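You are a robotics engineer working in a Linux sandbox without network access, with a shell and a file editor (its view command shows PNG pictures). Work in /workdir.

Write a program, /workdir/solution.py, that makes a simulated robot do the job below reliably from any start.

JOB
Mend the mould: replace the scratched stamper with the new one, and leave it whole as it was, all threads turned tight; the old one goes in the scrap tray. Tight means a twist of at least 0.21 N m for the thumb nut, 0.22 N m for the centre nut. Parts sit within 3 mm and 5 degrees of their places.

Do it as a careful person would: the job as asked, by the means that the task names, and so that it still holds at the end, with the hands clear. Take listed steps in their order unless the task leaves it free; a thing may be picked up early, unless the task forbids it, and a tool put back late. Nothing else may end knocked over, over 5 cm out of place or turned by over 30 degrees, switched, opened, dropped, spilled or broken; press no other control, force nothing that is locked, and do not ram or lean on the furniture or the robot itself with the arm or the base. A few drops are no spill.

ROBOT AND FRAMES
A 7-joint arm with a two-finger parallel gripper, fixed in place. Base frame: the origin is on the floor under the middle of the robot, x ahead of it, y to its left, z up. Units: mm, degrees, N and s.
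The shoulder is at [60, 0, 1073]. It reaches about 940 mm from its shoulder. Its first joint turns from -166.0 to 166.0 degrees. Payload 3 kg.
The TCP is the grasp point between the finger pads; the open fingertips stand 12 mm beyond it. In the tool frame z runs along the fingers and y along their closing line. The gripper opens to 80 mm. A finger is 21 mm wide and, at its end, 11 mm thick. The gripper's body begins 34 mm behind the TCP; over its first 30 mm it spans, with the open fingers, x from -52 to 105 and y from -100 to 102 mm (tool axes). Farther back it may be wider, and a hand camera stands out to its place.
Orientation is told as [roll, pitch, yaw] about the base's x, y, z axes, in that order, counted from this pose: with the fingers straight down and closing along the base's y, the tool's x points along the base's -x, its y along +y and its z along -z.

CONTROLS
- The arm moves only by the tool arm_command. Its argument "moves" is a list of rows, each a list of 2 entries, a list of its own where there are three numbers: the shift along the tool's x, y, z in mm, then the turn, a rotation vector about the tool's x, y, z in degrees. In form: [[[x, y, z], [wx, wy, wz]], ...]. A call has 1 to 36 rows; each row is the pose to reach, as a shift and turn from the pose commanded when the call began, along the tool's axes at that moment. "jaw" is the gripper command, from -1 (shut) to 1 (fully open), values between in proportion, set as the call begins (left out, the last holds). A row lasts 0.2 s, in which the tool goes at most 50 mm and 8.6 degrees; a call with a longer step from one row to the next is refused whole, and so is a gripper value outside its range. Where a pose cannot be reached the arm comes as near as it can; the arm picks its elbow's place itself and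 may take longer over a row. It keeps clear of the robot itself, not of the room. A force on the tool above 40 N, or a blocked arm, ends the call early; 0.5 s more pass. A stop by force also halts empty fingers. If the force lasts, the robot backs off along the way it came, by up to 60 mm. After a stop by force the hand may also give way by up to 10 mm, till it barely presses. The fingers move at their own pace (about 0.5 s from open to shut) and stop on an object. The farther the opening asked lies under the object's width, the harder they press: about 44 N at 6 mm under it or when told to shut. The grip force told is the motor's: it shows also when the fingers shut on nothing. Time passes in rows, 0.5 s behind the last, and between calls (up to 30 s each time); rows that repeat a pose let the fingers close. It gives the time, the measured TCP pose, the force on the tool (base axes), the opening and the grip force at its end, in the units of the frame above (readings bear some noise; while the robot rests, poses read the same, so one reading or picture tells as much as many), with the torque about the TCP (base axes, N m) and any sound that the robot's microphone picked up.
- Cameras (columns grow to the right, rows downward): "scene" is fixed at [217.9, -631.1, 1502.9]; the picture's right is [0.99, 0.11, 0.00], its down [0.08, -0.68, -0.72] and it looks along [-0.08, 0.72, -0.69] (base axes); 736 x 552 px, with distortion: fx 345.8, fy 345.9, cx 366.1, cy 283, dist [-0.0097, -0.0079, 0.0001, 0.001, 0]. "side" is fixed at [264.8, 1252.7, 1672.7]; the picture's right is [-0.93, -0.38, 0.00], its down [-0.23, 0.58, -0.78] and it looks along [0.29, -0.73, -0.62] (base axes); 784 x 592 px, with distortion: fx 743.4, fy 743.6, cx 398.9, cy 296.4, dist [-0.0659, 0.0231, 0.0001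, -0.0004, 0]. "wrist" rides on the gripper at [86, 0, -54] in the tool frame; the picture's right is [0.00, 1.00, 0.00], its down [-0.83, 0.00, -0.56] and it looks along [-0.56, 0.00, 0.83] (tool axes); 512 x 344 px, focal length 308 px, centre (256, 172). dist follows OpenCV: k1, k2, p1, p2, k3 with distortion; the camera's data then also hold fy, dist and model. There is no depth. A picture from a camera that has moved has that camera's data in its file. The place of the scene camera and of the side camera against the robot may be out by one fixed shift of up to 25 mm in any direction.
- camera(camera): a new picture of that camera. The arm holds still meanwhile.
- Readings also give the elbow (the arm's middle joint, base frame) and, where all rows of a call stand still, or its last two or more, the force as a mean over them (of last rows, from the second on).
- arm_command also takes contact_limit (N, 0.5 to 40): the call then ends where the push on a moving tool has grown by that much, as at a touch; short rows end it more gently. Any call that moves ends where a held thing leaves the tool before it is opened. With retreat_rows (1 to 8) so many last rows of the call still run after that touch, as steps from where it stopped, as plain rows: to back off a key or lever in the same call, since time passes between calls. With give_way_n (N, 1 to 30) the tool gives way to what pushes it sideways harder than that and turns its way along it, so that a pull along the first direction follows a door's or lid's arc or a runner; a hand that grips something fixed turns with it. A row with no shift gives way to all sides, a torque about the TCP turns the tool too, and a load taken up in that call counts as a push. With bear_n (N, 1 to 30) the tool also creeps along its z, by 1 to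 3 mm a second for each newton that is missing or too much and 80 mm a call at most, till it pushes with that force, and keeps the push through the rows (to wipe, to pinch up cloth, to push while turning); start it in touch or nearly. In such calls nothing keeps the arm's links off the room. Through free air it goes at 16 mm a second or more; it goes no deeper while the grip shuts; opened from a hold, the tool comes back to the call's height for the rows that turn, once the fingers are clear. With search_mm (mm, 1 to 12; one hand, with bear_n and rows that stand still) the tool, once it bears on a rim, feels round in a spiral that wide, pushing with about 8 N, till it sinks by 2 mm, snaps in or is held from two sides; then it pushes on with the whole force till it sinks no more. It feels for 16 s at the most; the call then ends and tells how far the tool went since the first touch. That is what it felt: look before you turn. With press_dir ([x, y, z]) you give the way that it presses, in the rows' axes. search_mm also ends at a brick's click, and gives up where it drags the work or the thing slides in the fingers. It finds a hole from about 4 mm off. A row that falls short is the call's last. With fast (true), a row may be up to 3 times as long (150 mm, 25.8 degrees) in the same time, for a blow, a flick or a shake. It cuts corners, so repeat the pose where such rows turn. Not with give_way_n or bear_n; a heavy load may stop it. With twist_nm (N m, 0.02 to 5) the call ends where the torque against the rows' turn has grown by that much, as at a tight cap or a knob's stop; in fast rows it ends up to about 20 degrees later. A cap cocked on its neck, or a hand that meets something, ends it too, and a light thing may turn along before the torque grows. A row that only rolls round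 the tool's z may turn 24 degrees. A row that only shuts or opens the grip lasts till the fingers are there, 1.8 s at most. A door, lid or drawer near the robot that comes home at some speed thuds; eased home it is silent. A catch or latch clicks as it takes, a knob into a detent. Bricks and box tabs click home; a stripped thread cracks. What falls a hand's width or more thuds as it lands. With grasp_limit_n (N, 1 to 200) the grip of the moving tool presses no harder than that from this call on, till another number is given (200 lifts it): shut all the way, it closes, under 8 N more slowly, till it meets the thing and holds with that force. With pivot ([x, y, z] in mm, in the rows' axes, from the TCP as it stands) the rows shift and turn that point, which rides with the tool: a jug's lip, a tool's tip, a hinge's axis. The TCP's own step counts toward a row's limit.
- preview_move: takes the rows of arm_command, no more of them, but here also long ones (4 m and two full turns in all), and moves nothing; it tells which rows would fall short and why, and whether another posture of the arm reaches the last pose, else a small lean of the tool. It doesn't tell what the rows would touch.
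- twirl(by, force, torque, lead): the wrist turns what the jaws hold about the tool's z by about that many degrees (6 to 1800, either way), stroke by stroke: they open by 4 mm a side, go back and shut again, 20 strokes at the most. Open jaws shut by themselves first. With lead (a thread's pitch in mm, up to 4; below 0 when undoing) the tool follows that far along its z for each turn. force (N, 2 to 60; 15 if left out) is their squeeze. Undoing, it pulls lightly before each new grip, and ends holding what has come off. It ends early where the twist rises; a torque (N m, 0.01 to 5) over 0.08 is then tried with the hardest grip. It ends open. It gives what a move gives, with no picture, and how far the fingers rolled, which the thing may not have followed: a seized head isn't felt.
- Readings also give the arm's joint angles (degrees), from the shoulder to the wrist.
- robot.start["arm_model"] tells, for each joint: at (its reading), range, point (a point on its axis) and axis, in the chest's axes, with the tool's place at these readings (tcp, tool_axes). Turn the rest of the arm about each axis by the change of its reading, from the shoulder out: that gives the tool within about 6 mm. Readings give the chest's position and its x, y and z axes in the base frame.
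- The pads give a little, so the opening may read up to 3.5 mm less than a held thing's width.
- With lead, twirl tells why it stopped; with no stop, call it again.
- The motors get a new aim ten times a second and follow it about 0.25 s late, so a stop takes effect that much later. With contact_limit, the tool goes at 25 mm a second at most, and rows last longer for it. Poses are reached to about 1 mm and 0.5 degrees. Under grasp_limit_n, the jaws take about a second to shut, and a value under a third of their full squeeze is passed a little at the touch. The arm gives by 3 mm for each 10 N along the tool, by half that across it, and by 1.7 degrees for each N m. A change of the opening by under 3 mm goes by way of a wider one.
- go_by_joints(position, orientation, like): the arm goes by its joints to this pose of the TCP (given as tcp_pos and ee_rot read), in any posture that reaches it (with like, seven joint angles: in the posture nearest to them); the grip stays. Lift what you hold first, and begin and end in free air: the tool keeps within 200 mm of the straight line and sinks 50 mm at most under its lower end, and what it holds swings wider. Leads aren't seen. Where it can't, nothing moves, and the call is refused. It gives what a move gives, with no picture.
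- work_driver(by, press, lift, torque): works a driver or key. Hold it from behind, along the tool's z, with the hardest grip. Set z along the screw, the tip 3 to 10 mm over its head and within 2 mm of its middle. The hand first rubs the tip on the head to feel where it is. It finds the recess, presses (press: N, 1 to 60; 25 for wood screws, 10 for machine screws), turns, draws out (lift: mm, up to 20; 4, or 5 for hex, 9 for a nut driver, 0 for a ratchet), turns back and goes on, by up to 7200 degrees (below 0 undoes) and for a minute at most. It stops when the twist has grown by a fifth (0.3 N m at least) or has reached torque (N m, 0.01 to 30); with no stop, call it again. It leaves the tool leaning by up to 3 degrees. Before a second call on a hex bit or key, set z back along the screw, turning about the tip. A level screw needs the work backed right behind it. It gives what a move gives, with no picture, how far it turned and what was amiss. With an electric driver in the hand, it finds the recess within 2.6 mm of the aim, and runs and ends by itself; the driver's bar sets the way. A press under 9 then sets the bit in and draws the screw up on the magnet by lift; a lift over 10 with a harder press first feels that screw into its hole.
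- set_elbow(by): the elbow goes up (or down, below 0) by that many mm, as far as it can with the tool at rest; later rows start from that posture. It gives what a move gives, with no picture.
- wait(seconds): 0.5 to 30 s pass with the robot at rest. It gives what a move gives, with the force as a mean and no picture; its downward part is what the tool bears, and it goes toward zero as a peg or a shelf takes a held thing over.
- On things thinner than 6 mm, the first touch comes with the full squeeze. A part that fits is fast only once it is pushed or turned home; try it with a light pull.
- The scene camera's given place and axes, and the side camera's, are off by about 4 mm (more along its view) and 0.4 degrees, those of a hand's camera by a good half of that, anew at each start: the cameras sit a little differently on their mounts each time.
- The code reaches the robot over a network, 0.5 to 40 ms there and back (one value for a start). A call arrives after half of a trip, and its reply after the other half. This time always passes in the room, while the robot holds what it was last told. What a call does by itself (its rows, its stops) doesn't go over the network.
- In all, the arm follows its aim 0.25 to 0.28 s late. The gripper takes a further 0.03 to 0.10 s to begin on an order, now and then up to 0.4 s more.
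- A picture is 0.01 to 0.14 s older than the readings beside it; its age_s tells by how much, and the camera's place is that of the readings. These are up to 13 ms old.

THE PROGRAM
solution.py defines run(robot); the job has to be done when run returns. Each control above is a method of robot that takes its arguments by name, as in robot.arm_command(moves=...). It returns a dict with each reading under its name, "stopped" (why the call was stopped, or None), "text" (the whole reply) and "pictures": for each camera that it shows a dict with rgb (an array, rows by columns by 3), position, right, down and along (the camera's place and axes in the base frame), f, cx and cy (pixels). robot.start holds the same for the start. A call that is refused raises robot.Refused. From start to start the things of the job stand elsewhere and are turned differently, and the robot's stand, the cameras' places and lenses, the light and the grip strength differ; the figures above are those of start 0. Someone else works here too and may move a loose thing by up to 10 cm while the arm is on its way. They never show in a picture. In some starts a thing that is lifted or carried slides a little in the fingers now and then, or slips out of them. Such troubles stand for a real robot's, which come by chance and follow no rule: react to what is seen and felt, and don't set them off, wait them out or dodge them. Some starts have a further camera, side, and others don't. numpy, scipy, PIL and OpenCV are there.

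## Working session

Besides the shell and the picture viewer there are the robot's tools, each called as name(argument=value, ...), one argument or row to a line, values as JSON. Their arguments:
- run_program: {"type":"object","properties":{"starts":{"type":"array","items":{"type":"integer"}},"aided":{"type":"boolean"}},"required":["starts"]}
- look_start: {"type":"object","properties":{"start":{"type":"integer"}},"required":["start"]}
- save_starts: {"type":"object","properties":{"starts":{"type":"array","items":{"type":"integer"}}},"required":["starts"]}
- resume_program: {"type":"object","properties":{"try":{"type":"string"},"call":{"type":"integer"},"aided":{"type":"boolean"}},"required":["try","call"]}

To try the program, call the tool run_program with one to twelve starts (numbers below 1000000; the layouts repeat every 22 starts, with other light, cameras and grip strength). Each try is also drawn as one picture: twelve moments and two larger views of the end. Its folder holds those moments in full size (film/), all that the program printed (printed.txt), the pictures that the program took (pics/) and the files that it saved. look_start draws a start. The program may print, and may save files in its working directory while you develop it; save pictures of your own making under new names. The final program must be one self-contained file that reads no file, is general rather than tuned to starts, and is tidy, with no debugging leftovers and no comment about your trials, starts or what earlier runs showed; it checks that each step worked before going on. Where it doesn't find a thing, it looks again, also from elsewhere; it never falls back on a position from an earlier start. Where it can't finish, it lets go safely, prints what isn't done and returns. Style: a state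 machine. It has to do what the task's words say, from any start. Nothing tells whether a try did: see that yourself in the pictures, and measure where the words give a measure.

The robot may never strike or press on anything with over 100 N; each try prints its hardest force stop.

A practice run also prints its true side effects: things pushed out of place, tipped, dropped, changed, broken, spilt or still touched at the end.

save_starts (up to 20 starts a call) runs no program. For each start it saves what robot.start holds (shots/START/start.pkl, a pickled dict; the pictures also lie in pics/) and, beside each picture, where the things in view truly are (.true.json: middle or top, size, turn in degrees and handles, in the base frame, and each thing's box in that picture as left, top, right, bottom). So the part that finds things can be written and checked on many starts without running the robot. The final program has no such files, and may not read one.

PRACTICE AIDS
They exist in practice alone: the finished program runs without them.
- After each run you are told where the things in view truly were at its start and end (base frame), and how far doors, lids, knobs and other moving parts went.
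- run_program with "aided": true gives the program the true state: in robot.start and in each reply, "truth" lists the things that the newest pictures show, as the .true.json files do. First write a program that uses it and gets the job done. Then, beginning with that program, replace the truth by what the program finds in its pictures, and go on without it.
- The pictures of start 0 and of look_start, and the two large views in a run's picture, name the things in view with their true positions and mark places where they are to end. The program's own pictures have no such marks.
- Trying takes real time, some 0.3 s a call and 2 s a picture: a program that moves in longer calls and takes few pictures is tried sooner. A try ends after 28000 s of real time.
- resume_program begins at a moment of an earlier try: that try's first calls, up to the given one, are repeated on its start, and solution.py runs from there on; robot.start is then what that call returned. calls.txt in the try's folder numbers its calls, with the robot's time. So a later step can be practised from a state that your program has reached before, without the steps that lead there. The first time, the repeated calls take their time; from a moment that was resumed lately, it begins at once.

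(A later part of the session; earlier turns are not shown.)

View /tmp/scene0.png

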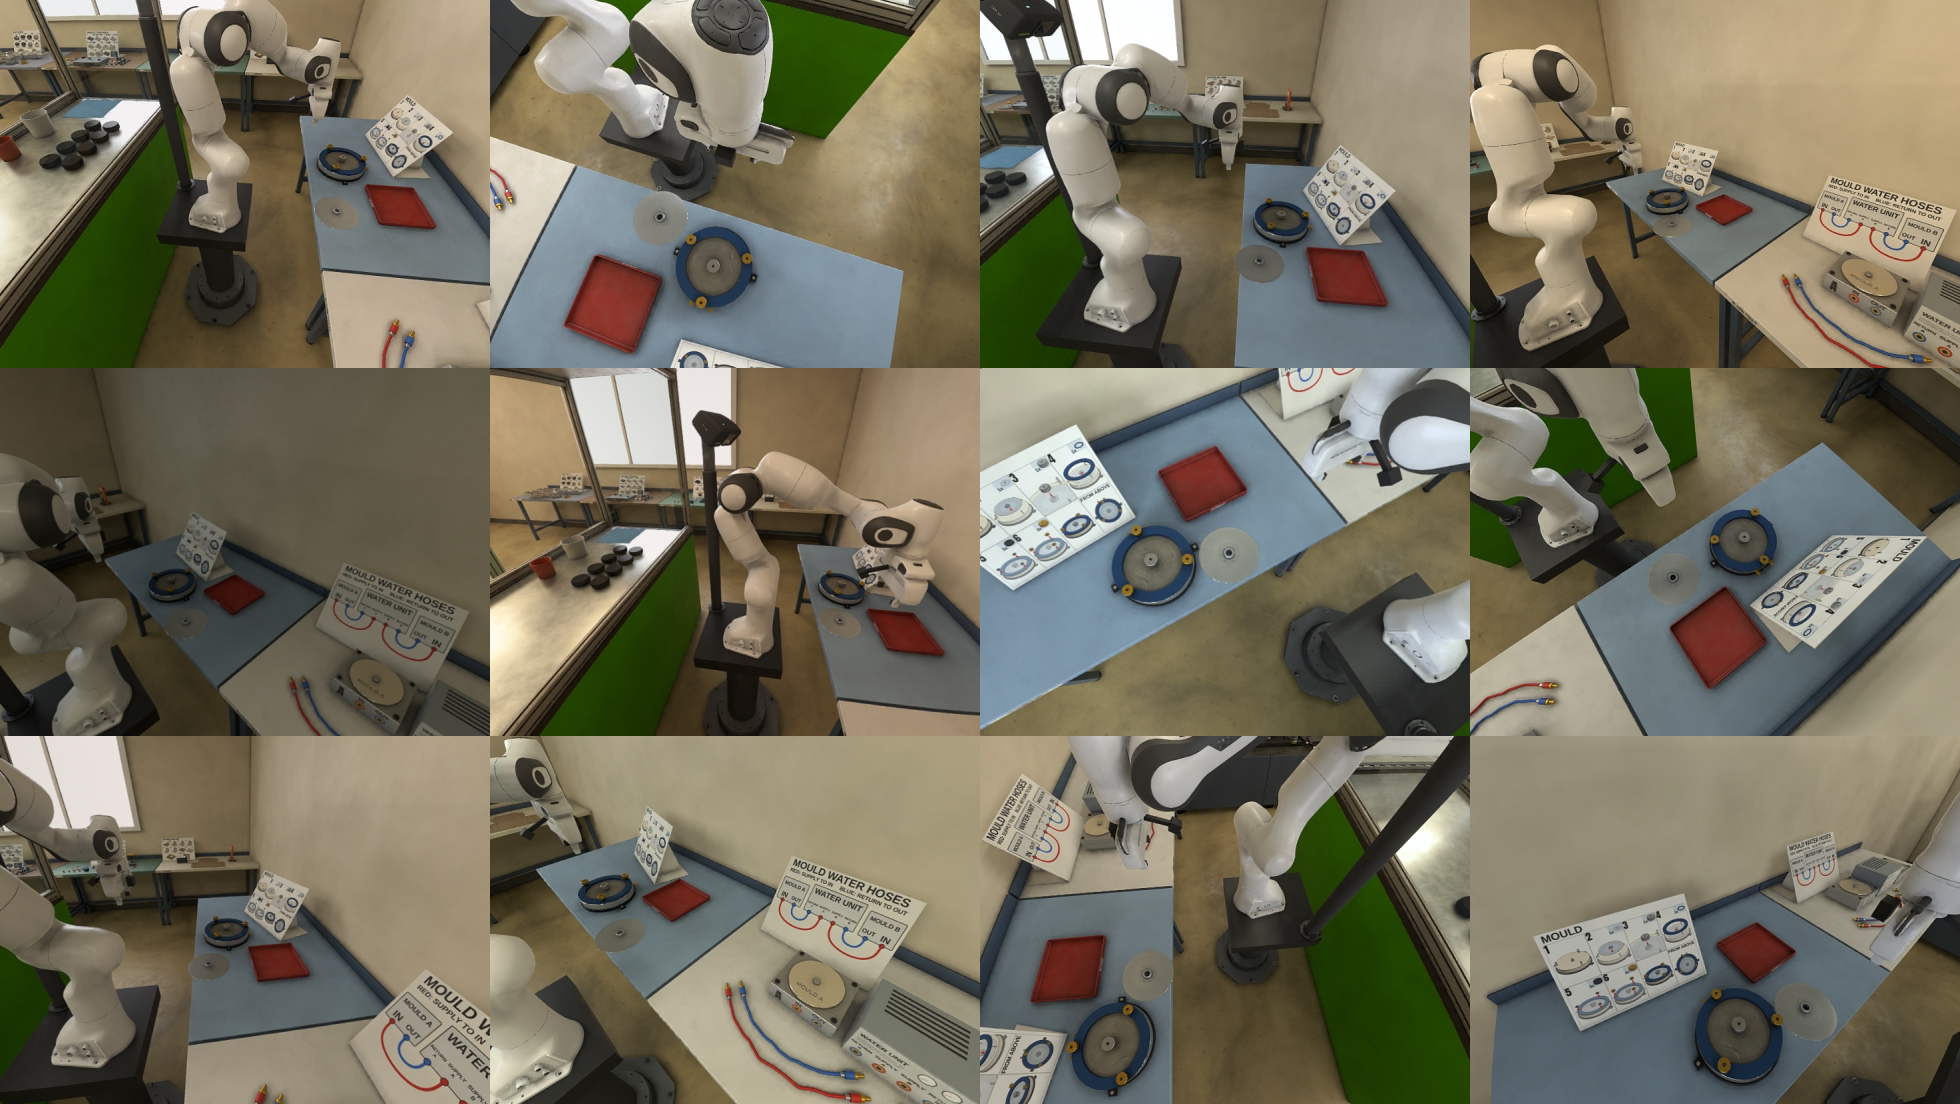

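View /tmp/wrist0.png

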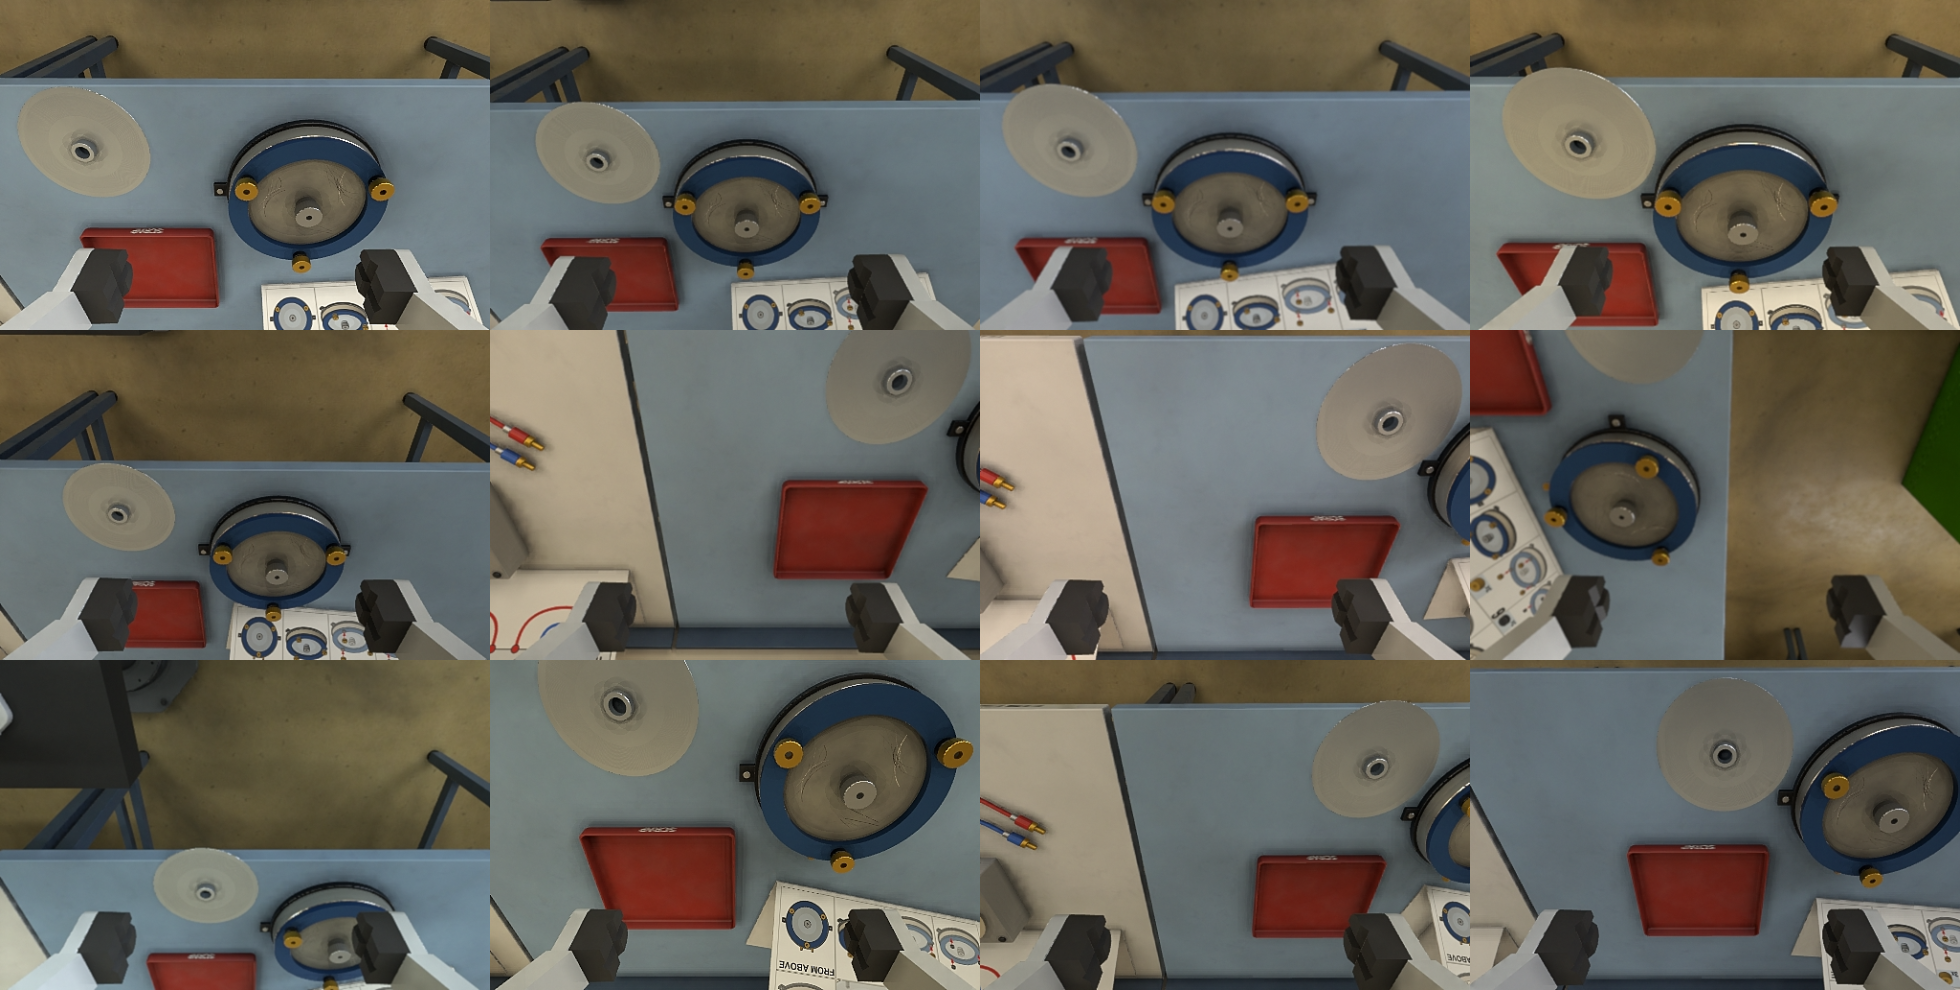

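```bash
cd /workdir; cat > solution.py <<'E'
import numpy as np, cv2
from scipy.spatial.transform import Rotation as Rot
R0=np.diag([-1.,1.,-1.])
def rmat(e): return Rot.from_euler('xyz',e,degrees=True).as_matrix()@R0
def run(robot):
    st=robot.start
    print(st.keys()); print(st.get('arm_model'))
    cur={'p':np.array(st['tcp_pos']),'R':rmat(st['ee_rot'])}
    def go(p,e,**kw):
        R=rmat(e); p=np.array(p,float)
        d=cur['R'].T@(p-cur['p']); w=Rot.from_matrix(cur['R'].T@R).as_rotvec(degrees=True)
        n=int(max(1,np.ceil(np.linalg.norm(d)/40),np.ceil(np.linalg.norm(w)/8)))
        r=robot.arm_command(moves=[[(d*k/n).tolist(),(w*k/n).tolist()] for k in range(1,n+1)],**kw)
        cur['p'],cur['R']=p,R
        print(p,e,r['text'],list(r['pictures']))
        return r
    def cam(c,e):
        R=rmat(e); go(np.array(c)-R@np.array([86,0,-54]),e)
        r=robot.camera(camera='wrist'); print(r['text'], r.keys())
    cam([560,500,1120],[0,-15,0])
    cam([620,480,1050],[0,-25,0])
    cam([620,580,1050],[0,-25,0])
    cam([500,400,1000],[0,0,0])
    cam([480,310,900],[0,0,0])
    cam([400,400,860],[0,-35,0])
    cam([440,71,860],[0,-10,0])
    cam([544,71,1000],[0,34,0])
    cam([618,400,1050],[0,34,0])
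E
```

```text
(no output)
```

run_program(
  starts=[0],
  aided=true,
)

```text
start 0: the program ran to its end; ended at 18 s after 18 calls; force stops 0; side effects: none; picture: runs/003_start0/film.png
truly, at the start (base frame, mm): stamper middle [544.0, 71.0, 746.0], turned -151.0 degrees; clamp ring middle [618.0, 400.0, 786.0], turned -90.0 degrees; thick washer middle [722.0, 400.0, 795.0], turned -90.0 degrees; thick washer middle [566.0, 490.0, 795.0], turned -90.0 degrees; thick washer middle [566.0, 310.0, 795.0], turned -90.0 degrees; thumb nut middle [722.0, 400.0, 807.0], turned -90.0 degrees; thumb nut middle [566.0, 490.0, 807.0], turned -90.0 degrees; thumb nut middle [566.0, 310.0, 807.0], turned -90.0 degrees; centre nut middle [618.0, 400.0, 801.0], turned -90.0 degrees; scratched stamper middle [618.0, 400.0, 786.0], turned -90.0 degrees; scrap tray top [820.0, 135.0, 744.0], turned -90.0 degrees
truly, at the end (base frame, mm): stamper middle [544.0, 71.0, 746.0], turned -151.0 degrees; clamp ring middle [618.0, 400.0, 786.0], turned -90.0 degrees; thick washer middle [722.0, 400.0, 795.0], turned -90.0 degrees; thick washer middle [566.0, 490.0, 795.0], turned -90.0 degrees; thick washer middle [566.0, 310.0, 795.0], turned -90.0 degrees; thumb nut middle [722.0, 400.0, 807.0], turned -90.0 degrees; thumb nut middle [566.0, 490.0, 807.0], turned -90.0 degrees; thumb nut middle [566.0, 310.0, 807.0], turned -90.0 degrees; centre nut middle [618.0, 400.0, 801.0], turned -90.0 degrees; scratched stamper middle [618.0, 400.0, 786.0], turned -90.0 degrees; scrap tray top [820.0, 135.0, 744.0], turned -90.0 degrees; scrap tray middle [820.0, 135.0, 751.0], turned -90.0 degrees; leaflet middle [957.0, 559.0, 873.0], turned -86.0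 degrees
.3, 1324.9]
joints allow a turn about the tool's z of: [130.0, -270.0]
chest position: [0.6, 0.6, 1072.9]
chest axes: [[1.0, 0.0, 0.0], [0.0, 1.0, 0.0001], [0.0, -0.0001, 1.0]] []
taken dict_keys(['stopped', 'text', 'taken', 'truth', 'pictures'])
[501.42020337 400.         865.09336313] [0, -35, 0] time: 10.6
tcp_pos: [503.7, 367.4, 864.3]
ee_rot: [0.0, -34.6, -0.3]
force: [-0.5, -0.6, 0.6]
ft_torque: [0.01, -0.02, -0.01]
gripper_width: 80.0
finger_force: 0.0
joint angles: [92.1, 31.9, -53.2, 134.6, -37.2, 0.7, 86.4]
elbow: [118.8, 212.2, 1316.2]
joints allow a turn about the tool's z of: [120.0, -320.0]
chest position: [0.6, 0.6, 1072.9]
chest axes: [[1.0, 0.0, 0.0], [0.0, 1.0, 0.0], [0.0, 0.0, 1.0]] []
taken dict_keys(['stopped', 'text', 'taken', 'truth', 'pictures'])
[534.07046835  71.         821.75412462] [0, -10, 0] time: 12.9
tcp_pos: [535.6, 38.9, 821.1]
ee_rot: [0.0, -9.7, 0.0]
force: [0.1, -0.1, 0.4]
ft_torque: [0.01, -0.01, -0.04]
gripper_width: 80.0
finger_force: 0.0
joint angles: [-6.7, 16.2, 8.2, 147.0, -18.4, 7.6, 18.9]
elbow: [225.9, -6.7, 1353.6]
joints allow a turn about the tool's z of: [160.0, -260.0]
chest position: [0.6, 0.6, 1072.9]
chest axes: [[1.0, -0.0001, 0.0], [0.0001, 1.0, 0.0], [0.0, 0.0, 1.0]] []
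taken dict_keys(['stopped', 'text', 'taken', 'truth', 'pictures'])
[585.10081445  71.         907.14138138] [0, 34, 0] time: 15.4
tcp_pos: [585.7, 37.0, 907.8]
ee_rot: [-0.2, 34.1, -0.1]
force: [-0.6, 0.2, -0.7]
ft_torque: [-0.01, -0.02, -0.05]
gripper_width: 80.0
finger_force: 0.1
joint angles: [-11.1, 29.4, 16.5, 101.7, -5.0, 84.0, 7.8]
elbow: [285.3, -17.1, 1309.9]
joints allow a turn about the tool's z of: [120.0, -250.0]
chest position: [0.7, 0.6, 1072.9]
chest axes: [[1.0, 0.0, 0.0], [0.0, 1.0, 0.0], [0.0, 0.0, 1.0]] []
taken dict_keys(['stopped', 'text', 'taken', 'truth', 'pictures'])
[659.10081445 400.         957.14138138] [0, 34, 0] time: 18.2
tcp_pos: [654.9, 343.6, 953.2]
ee_rot: [-0.1, 34.1, -0.2]
force: [-1.1, 0.2, 0.3]
ft_torque: [0.01, 0.02, 0.02]
gripper_width: 80.0
finger_force: 0.1
joint angles: [19.3, 69.2, 21.8, 26.3, -3.0, 115.8, 32.3]
elbow: [353.5, 136.4, 1115.3]
out of reach, approached as far as the arm can: row 9 (row 9: the arm is stretched; short by 23.0 mm and 0.0 degrees)
joints allow a turn about the tool's z of: [90.0, -240.0]
chest position: [0.7, 0.6, 1072.9]
chest axes: [[1.0, 0.0001, 0.0], [-0.0001, 1.0, 0.0], [0.0, 0.0, 1.0]] []
taken dict_keys(['stopped', 'text', 'taken', 'truth', 'pictures'])
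```

```bash
cd /workdir; cat runs/003_start0/printed.txt | cut -c1-1500 | head -90; ls runs/003_start0 runs/003_start0/pics; cat runs/003_start0/calls.txt | cut -c1-200
python3 - <<'E'
import cv2,numpy as np,glob
fs=sorted(glob.glob('/workdir/runs/003_start0/pics/*wrist.png'))[-9:]
ims=[cv2.imread(f) for f in fs]
cv2.imwrite('/tmp/a.png',np.vstack([np.hstack(ims[r*3:r*3+3]) for r in range(3)]))
E
```

```text
dict_keys(['stopped', 'text', 'time', 'tcp_pos', 'ee_rot', 'force', 'ft_torque', 'gripper_width', 'finger_force', 'joint angles', 'elbow', 'chest position', 'chest axes', 'truth', 'pictures', 'arm_model'])
{'at': [41.75, -14.1, 0.05, 135.6, 0.01, 58.51, 41.81], 'range': [[-164.0, 164.0], [-99.0, 99.0], [-164.0, 164.0], [6.0, 174.0], [-164.0, 164.0], [-33.0, 179.0], [-209.0, 119.0]], 'point': [[60.0, 0.0, 0.0], [60.0, 0.0, 0.0], [2.6, -51.3, 306.5], [62.2, 2.1, 326.6], [338.5, 249.0, 196.3], [338.5, 249.0, 196.3], [404.1, 307.6, 89.3]], 'axis': [[0.0, 0.0, 1.0], [-0.6659, 0.746, 0.0], [-0.1818, -0.1622, 0.9699], [-0.6665, 0.7455, -0.0002], [0.6357, 0.5682, -0.5225], [-0.6664, 0.7456, -0.0001], [0.0, -0.0001, -1.0]], 'slides': [False, False, False, False, False, False, False], 'tcp': [404.1, 307.6, -10.7], 'tool_axes': [[-1.0, 0.0004, 0.0], [0.0004, 1.0, -0.0001], [0.0, -0.0001, -1.0]]}
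[ 657.0458495   500.         1090.09844326] [0, -15, 0] time: 2.2
tcp_pos: [655.5, 500.1, 1090.1]
ee_rot: [0.1, -14.6, 0.1]
force: [0.2, 0.2, 0.0]
ft_torque: [-0.03, -0.01, -0.01]
gripper_width: 80.0
finger_force: 0.1
joint angles: [41.9, 38.1, 0.3, 63.4, -10.6, 67.8, 45.1]
elbow: [253.7, 175.0, 1270.9]
joints allow a turn about the tool's z of: [80.0, -260.0]
chest position: [0.5, 0.5, 1072.9]
chest axes: [[1.0, 0.0, 0.0001], [0.0, 1.0, 0.0001], [-0.0001, -0.0001, 1.0]] []
taken dict_keys(['stopped', 'text', 'taken', 'truth', 'pictures'])
[ 720.76385582  480.         1037.40455001] [0, -25, 0] time: 3.3
tcp_pos: [720.5, 480.8, 1035.5]
ee_rot: [0.2, -24.9, -0.1]
force: [0.6, 0.0, -0.2]
ft_torque: [-0.03, 0.0, 0.0]
gripper_width: 80.0
finger_force: 0.0
joint angles: [40.9, 42.8, -3.6, 66.9, -16.3, 51.6, 46.7]
elbow: [270.0, 174.8, 1249.5]
joints allow a turn about the tool's z of: [90.0, -270.0]
chest position: [0.7, 0.6, 1072.9]
chest axes: [[1.0, 0.0001, 0.0], [-0.0001, 1.0, 0.0], [0.0, 0.0, 1.0]] []
taken dict_keys(['stopped', 'text', 'taken', 'truth', 'pictures'])
[ 720.76385582  580.         1037.40455001] [0, -25, 0] time: 4.6
tcp_pos: [719.2, 549.0, 1037.2]
ee_rot: [0.1, -24.9, 0.0]
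force: [-0.7, 0.9, 0.2]
ft_torque: [-0.02, -0.03, -0.02]
gripper_width: 80.0
finger_force: 0.1
joint angles: [44.1, 66.5, -3.8, 24.7, -14.0, 70.8, 45.7]
elbow: [295.7, 220.9, 1125.4]
out of reach, approached as far as the arm can: row 3 (row 3: the arm is stretched; short by 33.0 mm and 0.0 degrees)
joints allow a turn about the tool's z of: [70.0, -260.0]
chest position: [0.7, 0.6, 1072.9]
chest axes: [[1.0, 0.0001, 0.0], [-0.0001, 1.0, 0.0], [0.0, 0.0, 1.0]] []
taken dict_keys(['stopped', 'text', 'taken', 'truth', 'pictures'])
[586. 400. 946.] [0, 0, 0] time: 7.0
tcp_pos: [586.0, 367.8, 946.8]
ee_rot: [0.2, -0.1, 0.1]
force: [-0.5, 0.3, 0.1]
ft_torque: [-0.02, 0.0, -0.02]
gripper_width: 80.0
finger_force: 0.2
joint angles: [36.5, 23.6, -1.7, 105.2, 1.1, 51.1, 34.2]
elbow: [225.0, 117.5, 1329.5]
joints allow a turn about the tool's z of: [90.0, -270.0]
chest position: [0.7, 0.6, 1072.9]
chest axes: [[1.0, 0.0, 0.0], [0.0, 1.0, 0.0], [0.0, 0.0, 1.0]] []
taken dict_keys(['stopped', 'text', 'taken', 'truth', 'pictures'])
[566. 310. 846.] [0, 0, 0] time: 8.3
tcp_pos: [566.8, 277.3, 844.7]
ee_rot: [0.2, 0.0, 0.0]
force: [-0.4, 0.8, 0.2]
ft_torque: [0.0, 0.01, 0.04]
gripper_width: 80.0
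finger_force: 0.0
joint angles: [31.2, 24.6, -2.6, 121.5, 2.4, 34.0, 26.9]
elbow: [238.7, 105.3, 1324.9]
joints allow a turn about the tool's z of: [130.0, -270.0]
chest position: [0.6, 0.6, 1072.9]
chest axes: [[1.0, 0.0, 0.0], [0.0, 1.0, 0.0001], [0.0, -0.0001, 1.0]] []
taken dict_keys(['stopped', 'text', 'taken', 'truth', 'pictures'])
[501.42020337 400.         865.09336313] [0, -35, 0] time: 10.6
tcp_pos: [503.7, 367.4, 864.3]
ee_rot: [0.0, -34.6, -0.3]
force: [-0.5, -0.6, 0.6]
ft_torque: [0.01, -0.02, -0.01]
gripper_width: 80.0
finger_force: 0.0
joint angles: [92.1, 31.9, -53.2, 134.6, -37.2, 0.7, 86.4]
elbow: [118.8, 212.2, 1316.2]
joints allow a turn about the tool's z of: [120.0, -320.0]
chest position: [0.6, 0.6, 1072.9]
chest axes: [[1.0, 0.0, 0.0], [0.0, 1.0, 0.0], [0.0, 0.0, 1.0]] []
taken dict_keys(['stopped', 'text', 'taken', 'truth', 'pictures'])
[534.07046835  71.         821.75412462] [0, -10, 0] time: 12.9
tcp_pos: [535.6, 38.9, 821.1]
ee_rot: [0.0, -9.7, 0.0]
force: [0.1, -0.1, 0.4]
ft_torque: [0.01, -0.01, -0.04]
gripper_width: 80.0
finger_force: 0.0
joint angles: [-6.7, 16.2, 8.2, 147.0, -18.4, 7.6, 18.9]
elbow: [225.9, -6.7, 1353.6]
runs/003_start0:
calls.txt
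film
film.png
pics
printed.txt
solution.py

runs/003_start0/pics:
000_scene.json
000_scene.png
000_side.json
000_side.png
000_wrist.json
000_wrist.png
002_wrist.json
002_wrist.png
004_wrist.json
004_wrist.png
006_wrist.json
006_wrist.png
009_wrist.json
009_wrist.png
011_wrist.json
011_wrist.png
013_wrist.json
013_wrist.png
016_wrist.json
016_wrist.png
018_wrist.json
018_wrist.png
021_wrist.json
021_wrist.png
1 2.2 s arm_command
2 2.2 s camera
3 3.3 s arm_command
4 3.3 s camera
5 4.6 s arm_command
6 4.6 s camera
7 7.0 s arm_command
8 7.0 s camera
9 8.3 s arm_command
10 8.3 s camera
11 10.6 s arm_command
12 10.6 s camera
13 12.9 s arm_command
14 13.0 s camera
15 15.4 s arm_command
16 15.4 s camera
17 18.2 s arm_command
18 18.2 s camera
```

View /tmp/a.png

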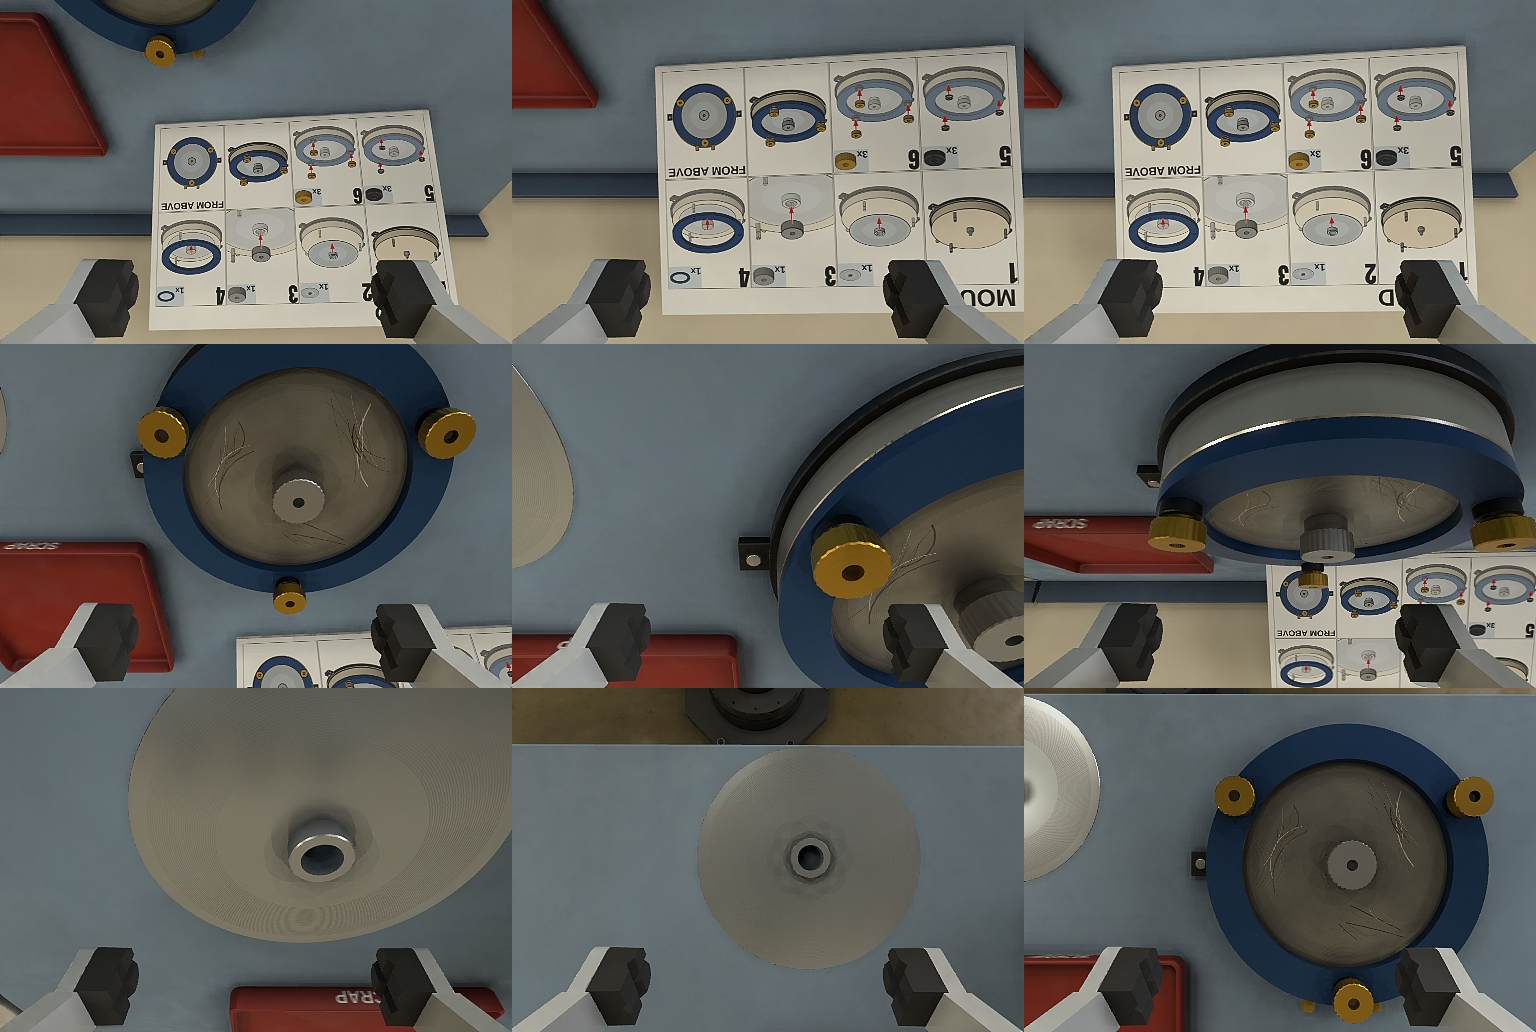

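```bash
cd /workdir; python3 - <<'E'
import cv2,numpy as np,glob
im=cv2.imread('runs/003_start0/pics/004_wrist.png')[40:320,140:512][::-1,::-1]
cv2.imwrite('/tmp/a.png',cv2.resize(im,None,fx=4,fy=4,interpolation=cv2.INTER_CUBIC))
E
```

```text
(no output)
```

View /tmp/a.png

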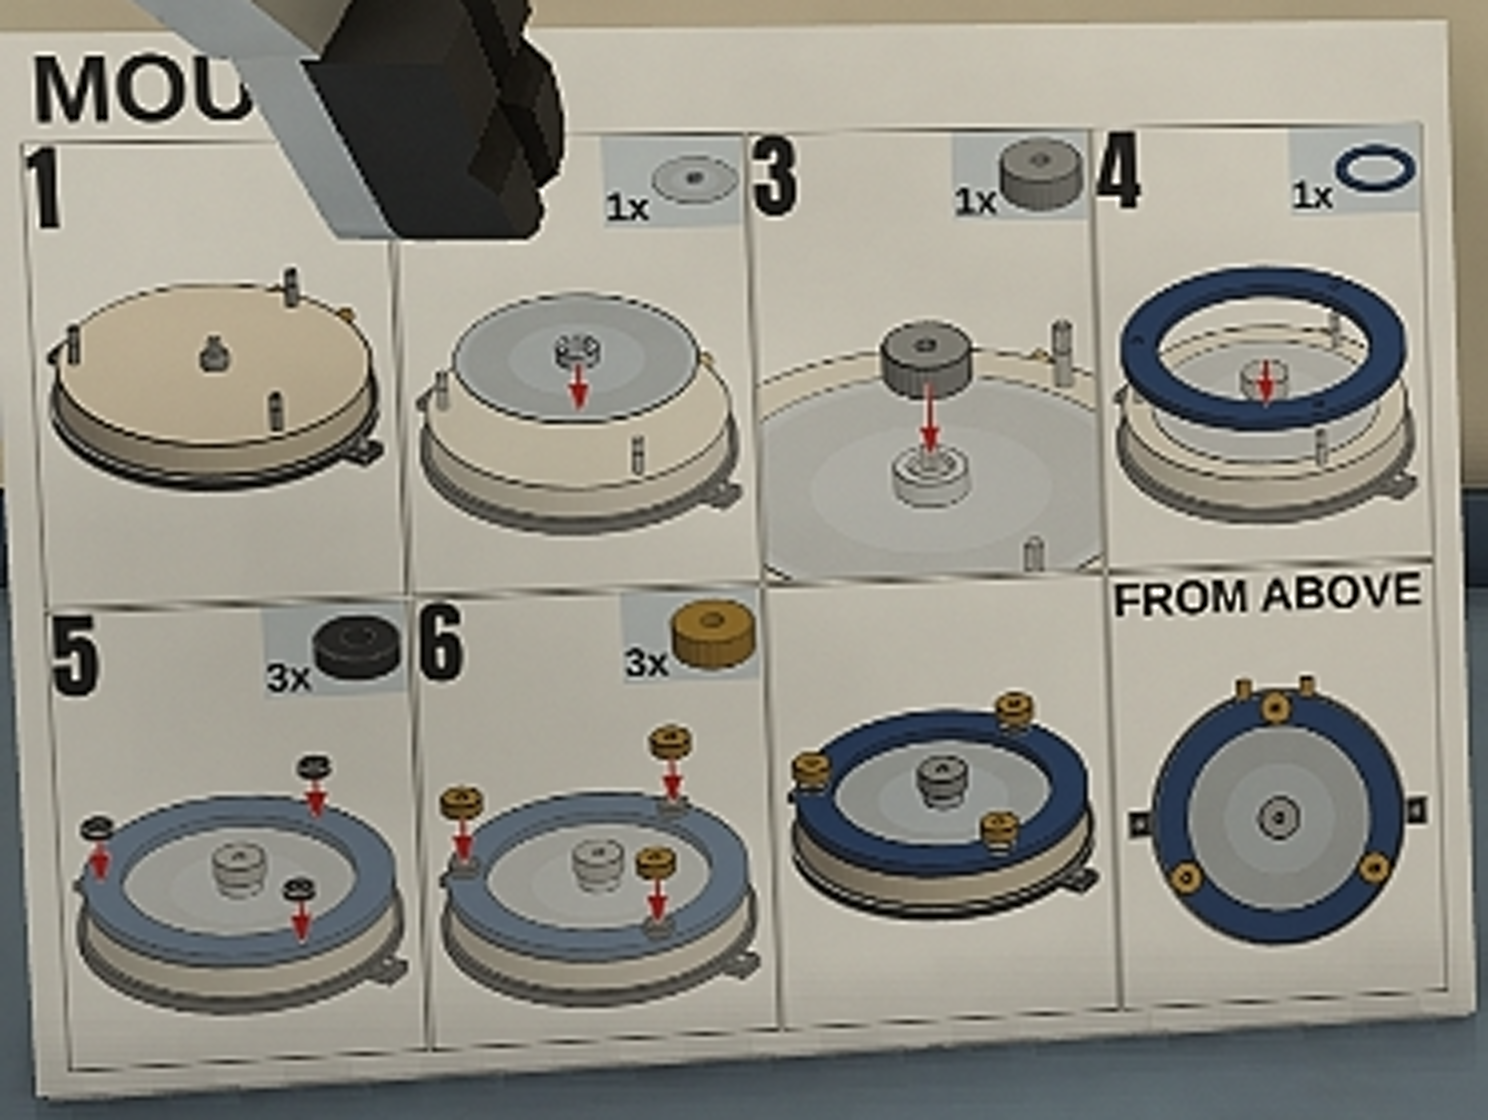

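```bash
cd /workdir; cat > xlib.py <<'E'
import numpy as np, cv2, pickle
from scipy.spatial.transform import Rotation as Rot
np.set_printoptions(precision=2,suppress=True,linewidth=200)
R0=np.diag([-1.,1.,-1.])
def rmat(e): return Rot.from_euler('xyz',e,degrees=True).as_matrix()@R0
LOG=open('log.txt','w')
def log(*a): print(*a,file=LOG,flush=True)
SKIP=('time','tcp_pos','ee_rot','force:','ft_torque','gripper_width','finger_force','joint angles','elbow','chest','joints allow')
class X:
    def __init__(s,robot):
        s.robot=robot; s.r=robot.start; s.n=0
        if 'tcp_pos' not in s.r: s.r=robot.wait(seconds=0.5)
    @property
    def p(s): return np.array(s.r['tcp_pos'])
    @property
    def R(s): return rmat(s.r['ee_rot'])
    def note(s,tag,r):
        s.r=r
        log(tag,'t',r['time'],r['tcp_pos'],r['ee_rot'],'F',r['force'],'T',r['ft_torque'],'w',r['gripper_width'],r['finger_force'],'|',' / '.join(l for l in r['text'].split('\n') if not l.startswith(SKIP)))
        return r
    def go(s,p,e,step=40,hold=0,tag='go',**kw):
        R=rmat(e); p=np.array(p,float)
        d=s.R.T@(p-s.p); w=Rot.from_matrix(s.R.T@R).as_rotvec(degrees=True)
        n=int(min(36-hold,max(1,np.ceil(np.linalg.norm(d)/step),np.ceil(np.linalg.norm(w)/8))))
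        rows=[[(d*k/n).tolist(),(w*k/n).tolist()] for k in range(1,n+1)]
        return s.note(f'{tag}{p}',s.robot.arm_command(moves=rows+rows[-1:]*hold,**kw))
    def rel(s,d,w=(0,0,0),n=1,hold=0,**kw):
        rows=[[(np.array(d)*k/n).tolist(),(np.array(w)*k/n).tolist()] for k in range(1,n+1)]
        return s.note(f'rel{d}{w}{kw}',s.robot.arm_command(moves=rows+rows[-1:]*hold,**kw))
    def jaw(s,mm,n=3,**kw): return s.rel((0,0,0),n=n,jaw=float(np.clip(mm/40-1,-1,1)),**kw)
    def call(s,name,**kw): return s.note(f'{name}{kw}',getattr(s.robot,name)(**kw))
    def look(s,*names,cam='wrist'):
        r=s.robot.camera(camera=cam)
        for t in r.get('truth',[]):
            if t['name'] in names and np.hypot(*(np.array(t.get('centre',t.get('top'))[:2])-s.p[:2]))<(130 if 'ring' in t['name'] else 60): log('    ',t['name'],t.get('centre'),t['yaw'],t.get('tilt'),t.get('foot_top_z'))
        return r
E
cat > e.py <<'E'
def run(robot):
    x=X(robot)
    x.go([566,310,860],[0,0,0],jaw=0.25); x.go([566,310,860],[0,0,0],hold=2); x.look('thumb nut')
    x.go([566,310,813],[0,0,0],step=15,hold=2); x.go([566,310,813],[0,0,0],hold=2);x.look('thumb nut')
    x.jaw(0,grasp_limit_n=15); x.look('thumb nut')
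    x.call('twirl',by=-90,force=40,lead=-1.25); x.look('thumb nut')
    for i in range(4):
        r=x.call('twirl',by=-360,force=20,lead=-1.25); x.look('thumb nut')
        if r['finger_force']>3: break
E
cat xlib.py e.py > solution.py
```

```text
(no output)
```

run_program(
  starts=[0],
  aided=true,
)

```text
start 0: the program ran to its end; ended at 165 s after 18 calls; force stops 0; side effects: none; picture: runs/004_start0/film.png
truly, at the start (base frame, mm): stamper middle [544.0, 71.0, 746.0], turned -151.0 degrees; clamp ring middle [618.0, 400.0, 786.0], turned -90.0 degrees; thick washer middle [722.0, 400.0, 795.0], turned -90.0 degrees; thick washer middle [566.0, 490.0, 795.0], turned -90.0 degrees; thick washer middle [566.0, 310.0, 795.0], turned -90.0 degrees; thumb nut middle [722.0, 400.0, 807.0], turned -90.0 degrees; thumb nut middle [566.0, 490.0, 807.0], turned -90.0 degrees; thumb nut middle [566.0, 310.0, 807.0], turned -90.0 degrees; centre nut middle [618.0, 400.0, 801.0], turned -90.0 degrees; scratched stamper middle [618.0, 400.0, 786.0], turned -90.0 degrees; scrap tray top [820.0, 135.0, 744.0], turned -90.0 degrees
truly, at the end (base frame, mm): stamper middle [544.0, 71.0, 746.0], turned -151.0 degrees; clamp ring middle [618.0, 400.0, 786.0], turned -90.0 degrees; thick washer middle [722.0, 400.0, 795.0], turned -90.0 degrees; thick washer middle [566.0, 490.0, 795.0], turned -90.0 degrees; thick washer middle [566.0, 310.0, 795.0], turned -90.0 degrees; thumb nut middle [722.0, 400.0, 807.0], turned -90.0 degrees; thumb nut middle [566.0, 490.0, 807.0], turned -90.0 degrees; thumb nut middle [566.0, 310.0, 812.0], turned -13.0 degrees; centre nut middle [618.0, 400.0, 801.0], turned -90.0 degrees; scratched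 stamper middle [618.0, 400.0, 786.0], turned -90.0 degrees; scrap tray top [820.0, 135.0, 744.0], turned -90.0 degrees; scrap tray middle [820.0, 135.0, 751.0], turned -90.0 degrees
```

```bash
cd /workdir; cat $(ls -d runs/* | tail -1)/log.txt
```

```text
go[566. 310. 860.] t 2.7 [564.0, 310.6, 859.5] [0.0, -0.1, 0.0] F [-0.1, -0.1, -0.4] T [0.01, 0.01, -0.03] w 49.7 0.0 | 
go[566. 310. 860.] t 4.6 [567.4, 310.1, 859.0] [0.0, -0.1, 0.0] F [-0.4, 0.1, -0.7] T [0.03, 0.0, 0.0] w 49.7 0.1 | mean force: [-0.01, 0.03, 0.01]
     thumb nut [566.0, 310.0, 807.0] -90.0 0 [799.0, 815.0]
go[566. 310. 813.] t 6.3 [563.3, 310.4, 815.9] [0.0, -0.1, 0.0] F [0.2, -0.3, 0.1] T [0.02, 0.01, -0.03] w 49.7 0.1 | mean force: [0.12, -0.05, 0.04]
go[566. 310. 813.] t 7.5 [566.4, 310.8, 812.8] [-0.1, 0.5, 0.0] F [0.8, -0.9, -0.7] T [0.0, 0.01, 0.01] w 49.7 0.1 | mean force: [0.18, 0.11, 0.16]
     thumb nut [566.0, 310.0, 807.0] -90.0 0 [799.0, 815.0]
rel(0, 0, 0)(0, 0, 0){'jaw': -1.0, 'grasp_limit_n': 15} t 10.0 [566.4, 310.7, 812.8] [-0.1, 0.5, 0.0] F [-0.2, -0.4, 1.0] T [0.02, -0.02, 0.0] w 29.9 11.4 | mean force: [0.05, -0.18, -0.12]
     thumb nut [566.0, 310.0, 807.0] -90.0 0 [799.0, 815.0]
twirl{'by': -90, 'force': 40, 'lead': -1.25} t 16.9 [565.7, 311.4, 812.6] [0.6, 0.0, 90.2] F [-0.1, -0.1, 0.4] T [0.02, -0.02, 0.02] w 45.2 0.1 | mean force: [-0.19, 0.16, 0.0] / fingers rolled: -90.0 / strokes: 2
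     thumb nut [566.0, 310.0, 807.0] 0.0 0 [799.0, 815.0]
twirl{'by': -360, 'force': 20, 'lead': -1.25} t 53.6 [565.7, 309.5, 813.2] [1.0, 0.3, 90.0] F [0.2, 0.1, -0.2] T [0.04, 0.0, 0.01] w 45.7 0.1 | mean force: [0.12, 0.04, -0.03] / fingers rolled: -360.0 / strokes: 4
     thumb nut [566.0, 310.0, 809.0] -1.0 0 [801.0, 817.0]
twirl{'by': -360, 'force': 20, 'lead': -1.25} t 90.6 [566.7, 310.2, 816.0] [1.4, 0.4, 90.4] F [0.1, 0.6, -0.2] T [0.03, -0.02, -0.02] w 45.7 0.0 | mean force: [-0.1, 0.29, -0.08] / fingers rolled: -360.0 / strokes: 4
     thumb nut [566.0, 310.0, 810.0] -2.0 0 [802.0, 818.0]
twirl{'by': -360, 'force': 20, 'lead': -1.25} t 127.6 [565.8, 309.8, 817.2] [1.7, 0.6, 90.8] F [-0.3, 0.5, -1.1] T [0.02, 0.02, 0.03] w 45.4 0.1 | mean force: [0.01, 0.06, 0.07] / fingers rolled: -360.0 / strokes: 4
     thumb nut [566.0, 310.0, 811.0] -5.0 0 [803.0, 819.0]
twirl{'by': -360, 'force': 20, 'lead': -1.25} t 164.5 [565.3, 309.1, 818.1] [2.0, 0.2, 91.4] F [-0.3, -0.4, 0.5] T [0.01, -0.06, -0.01] w 46.1 0.1 | mean force: [0.01, -0.19, -0.03] / fingers rolled: -360.0 / strokes: 4
     thumb nut [566.0, 310.0, 812.0] -13.0 0 [804.0, 820.0]
```

```bash
cd /workdir; cat > e.py <<'E'
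def run(robot):
    x=X(robot)
    c=x.p.copy(); R=rmat([0,0,0])
    def mv(d,n=1,hold=0,**kw):
        nonlocal c
        d=np.array(d,float); c=c+d
        t=R.T@d
        rows=[[(t*k/n).tolist(),[0,0,0]] for k in range(1,n+1)]
        r=robot.arm_command(moves=rows+rows[-1:]*hold,**kw)
        log(d,n,hold,kw,'t',r['time'],'err',np.array(r['tcp_pos'])-c,r['ee_rot'])
    def w():
        r=robot.wait(seconds=1); log('   wait',np.array(r['tcp_pos'])-c,r['ee_rot'])
    mv([160,0,-180],6); w(); w(); mv([0,0,0]); 
    for i in range(5): mv([0.5,0,0])
    for i in range(6): mv([-0.5,0,0])
    w()
    for i in range(4): mv([0,0.5,0])
    for i in range(4): mv([0,-0.5,0])
    for i in range(4): mv([0,0,-0.5])
    for i in range(4): mv([0,0,0.5])
    for i in range(2):
        mv([0,0,-40],3,2); mv([0,0,40],3,2)
    mv([0,0,-40],15,2); mv([0,0,40],15,2)
    mv([0,0,-40],2,contact_limit=5); mv([0,0,40],2,contact_limit=5)
    mv([0,0,-10],2,contact_limit=5); mv([0,0,-10],2,contact_limit=5); mv([0,0,-10],2,contact_limit=5); mv([0,0,30],2,contact_limit=5)
    for i in range(2):
        mv([40,0,0],3,2); mv([-40,0,0],3,2)
    mv([0,40,0],3,2); mv([0,-40,0],3,2)
    mv([0,0,0],10)
E
cat xlib.py e.py > solution.py
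```

```text
(no output)
```

run_program(
  starts=[0],
  aided=true,
)

```text
start 0: the program ran to its end; ended at 61 s after 51 calls; force stops 0; side effects: none; picture: runs/005_start0/film.png
truly, at the start (base frame, mm): stamper middle [544.0, 71.0, 746.0], turned -151.0 degrees; clamp ring middle [618.0, 400.0, 786.0], turned -90.0 degrees; thick washer middle [722.0, 400.0, 795.0], turned -90.0 degrees; thick washer middle [566.0, 490.0, 795.0], turned -90.0 degrees; thick washer middle [566.0, 310.0, 795.0], turned -90.0 degrees; thumb nut middle [722.0, 400.0, 807.0], turned -90.0 degrees; thumb nut middle [566.0, 490.0, 807.0], turned -90.0 degrees; thumb nut middle [566.0, 310.0, 807.0], turned -90.0 degrees; centre nut middle [618.0, 400.0, 801.0], turned -90.0 degrees; scratched stamper middle [618.0, 400.0, 786.0], turned -90.0 degrees; scrap tray top [820.0, 135.0, 744.0], turned -90.0 degrees
truly, at the end (base frame, mm): stamper middle [544.0, 71.0, 746.0], turned -151.0 degrees; clamp ring middle [618.0, 400.0, 786.0], turned -90.0 degrees; thick washer middle [722.0, 400.0, 795.0], turned -90.0 degrees; thick washer middle [566.0, 490.0, 795.0], turned -90.0 degrees; thick washer middle [566.0, 310.0, 795.0], turned -90.0 degrees; thumb nut middle [722.0, 400.0, 807.0], turned -90.0 degrees; thumb nut middle [566.0, 490.0, 807.0], turned -90.0 degrees; thumb nut middle [566.0, 310.0, 807.0], turned -90.0 degrees; centre nut middle [618.0, 400.0, 801.0], turned -90.0 degrees; scratched stamper middle [618.0, 400.0, 786.0], turned -90.0 degrees; scrap tray top [820.0, 135.0, 744.0], turned -90.0 degrees; scrap tray middle [820.0, 135.0, 751.0], turned -90.0 degrees
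```

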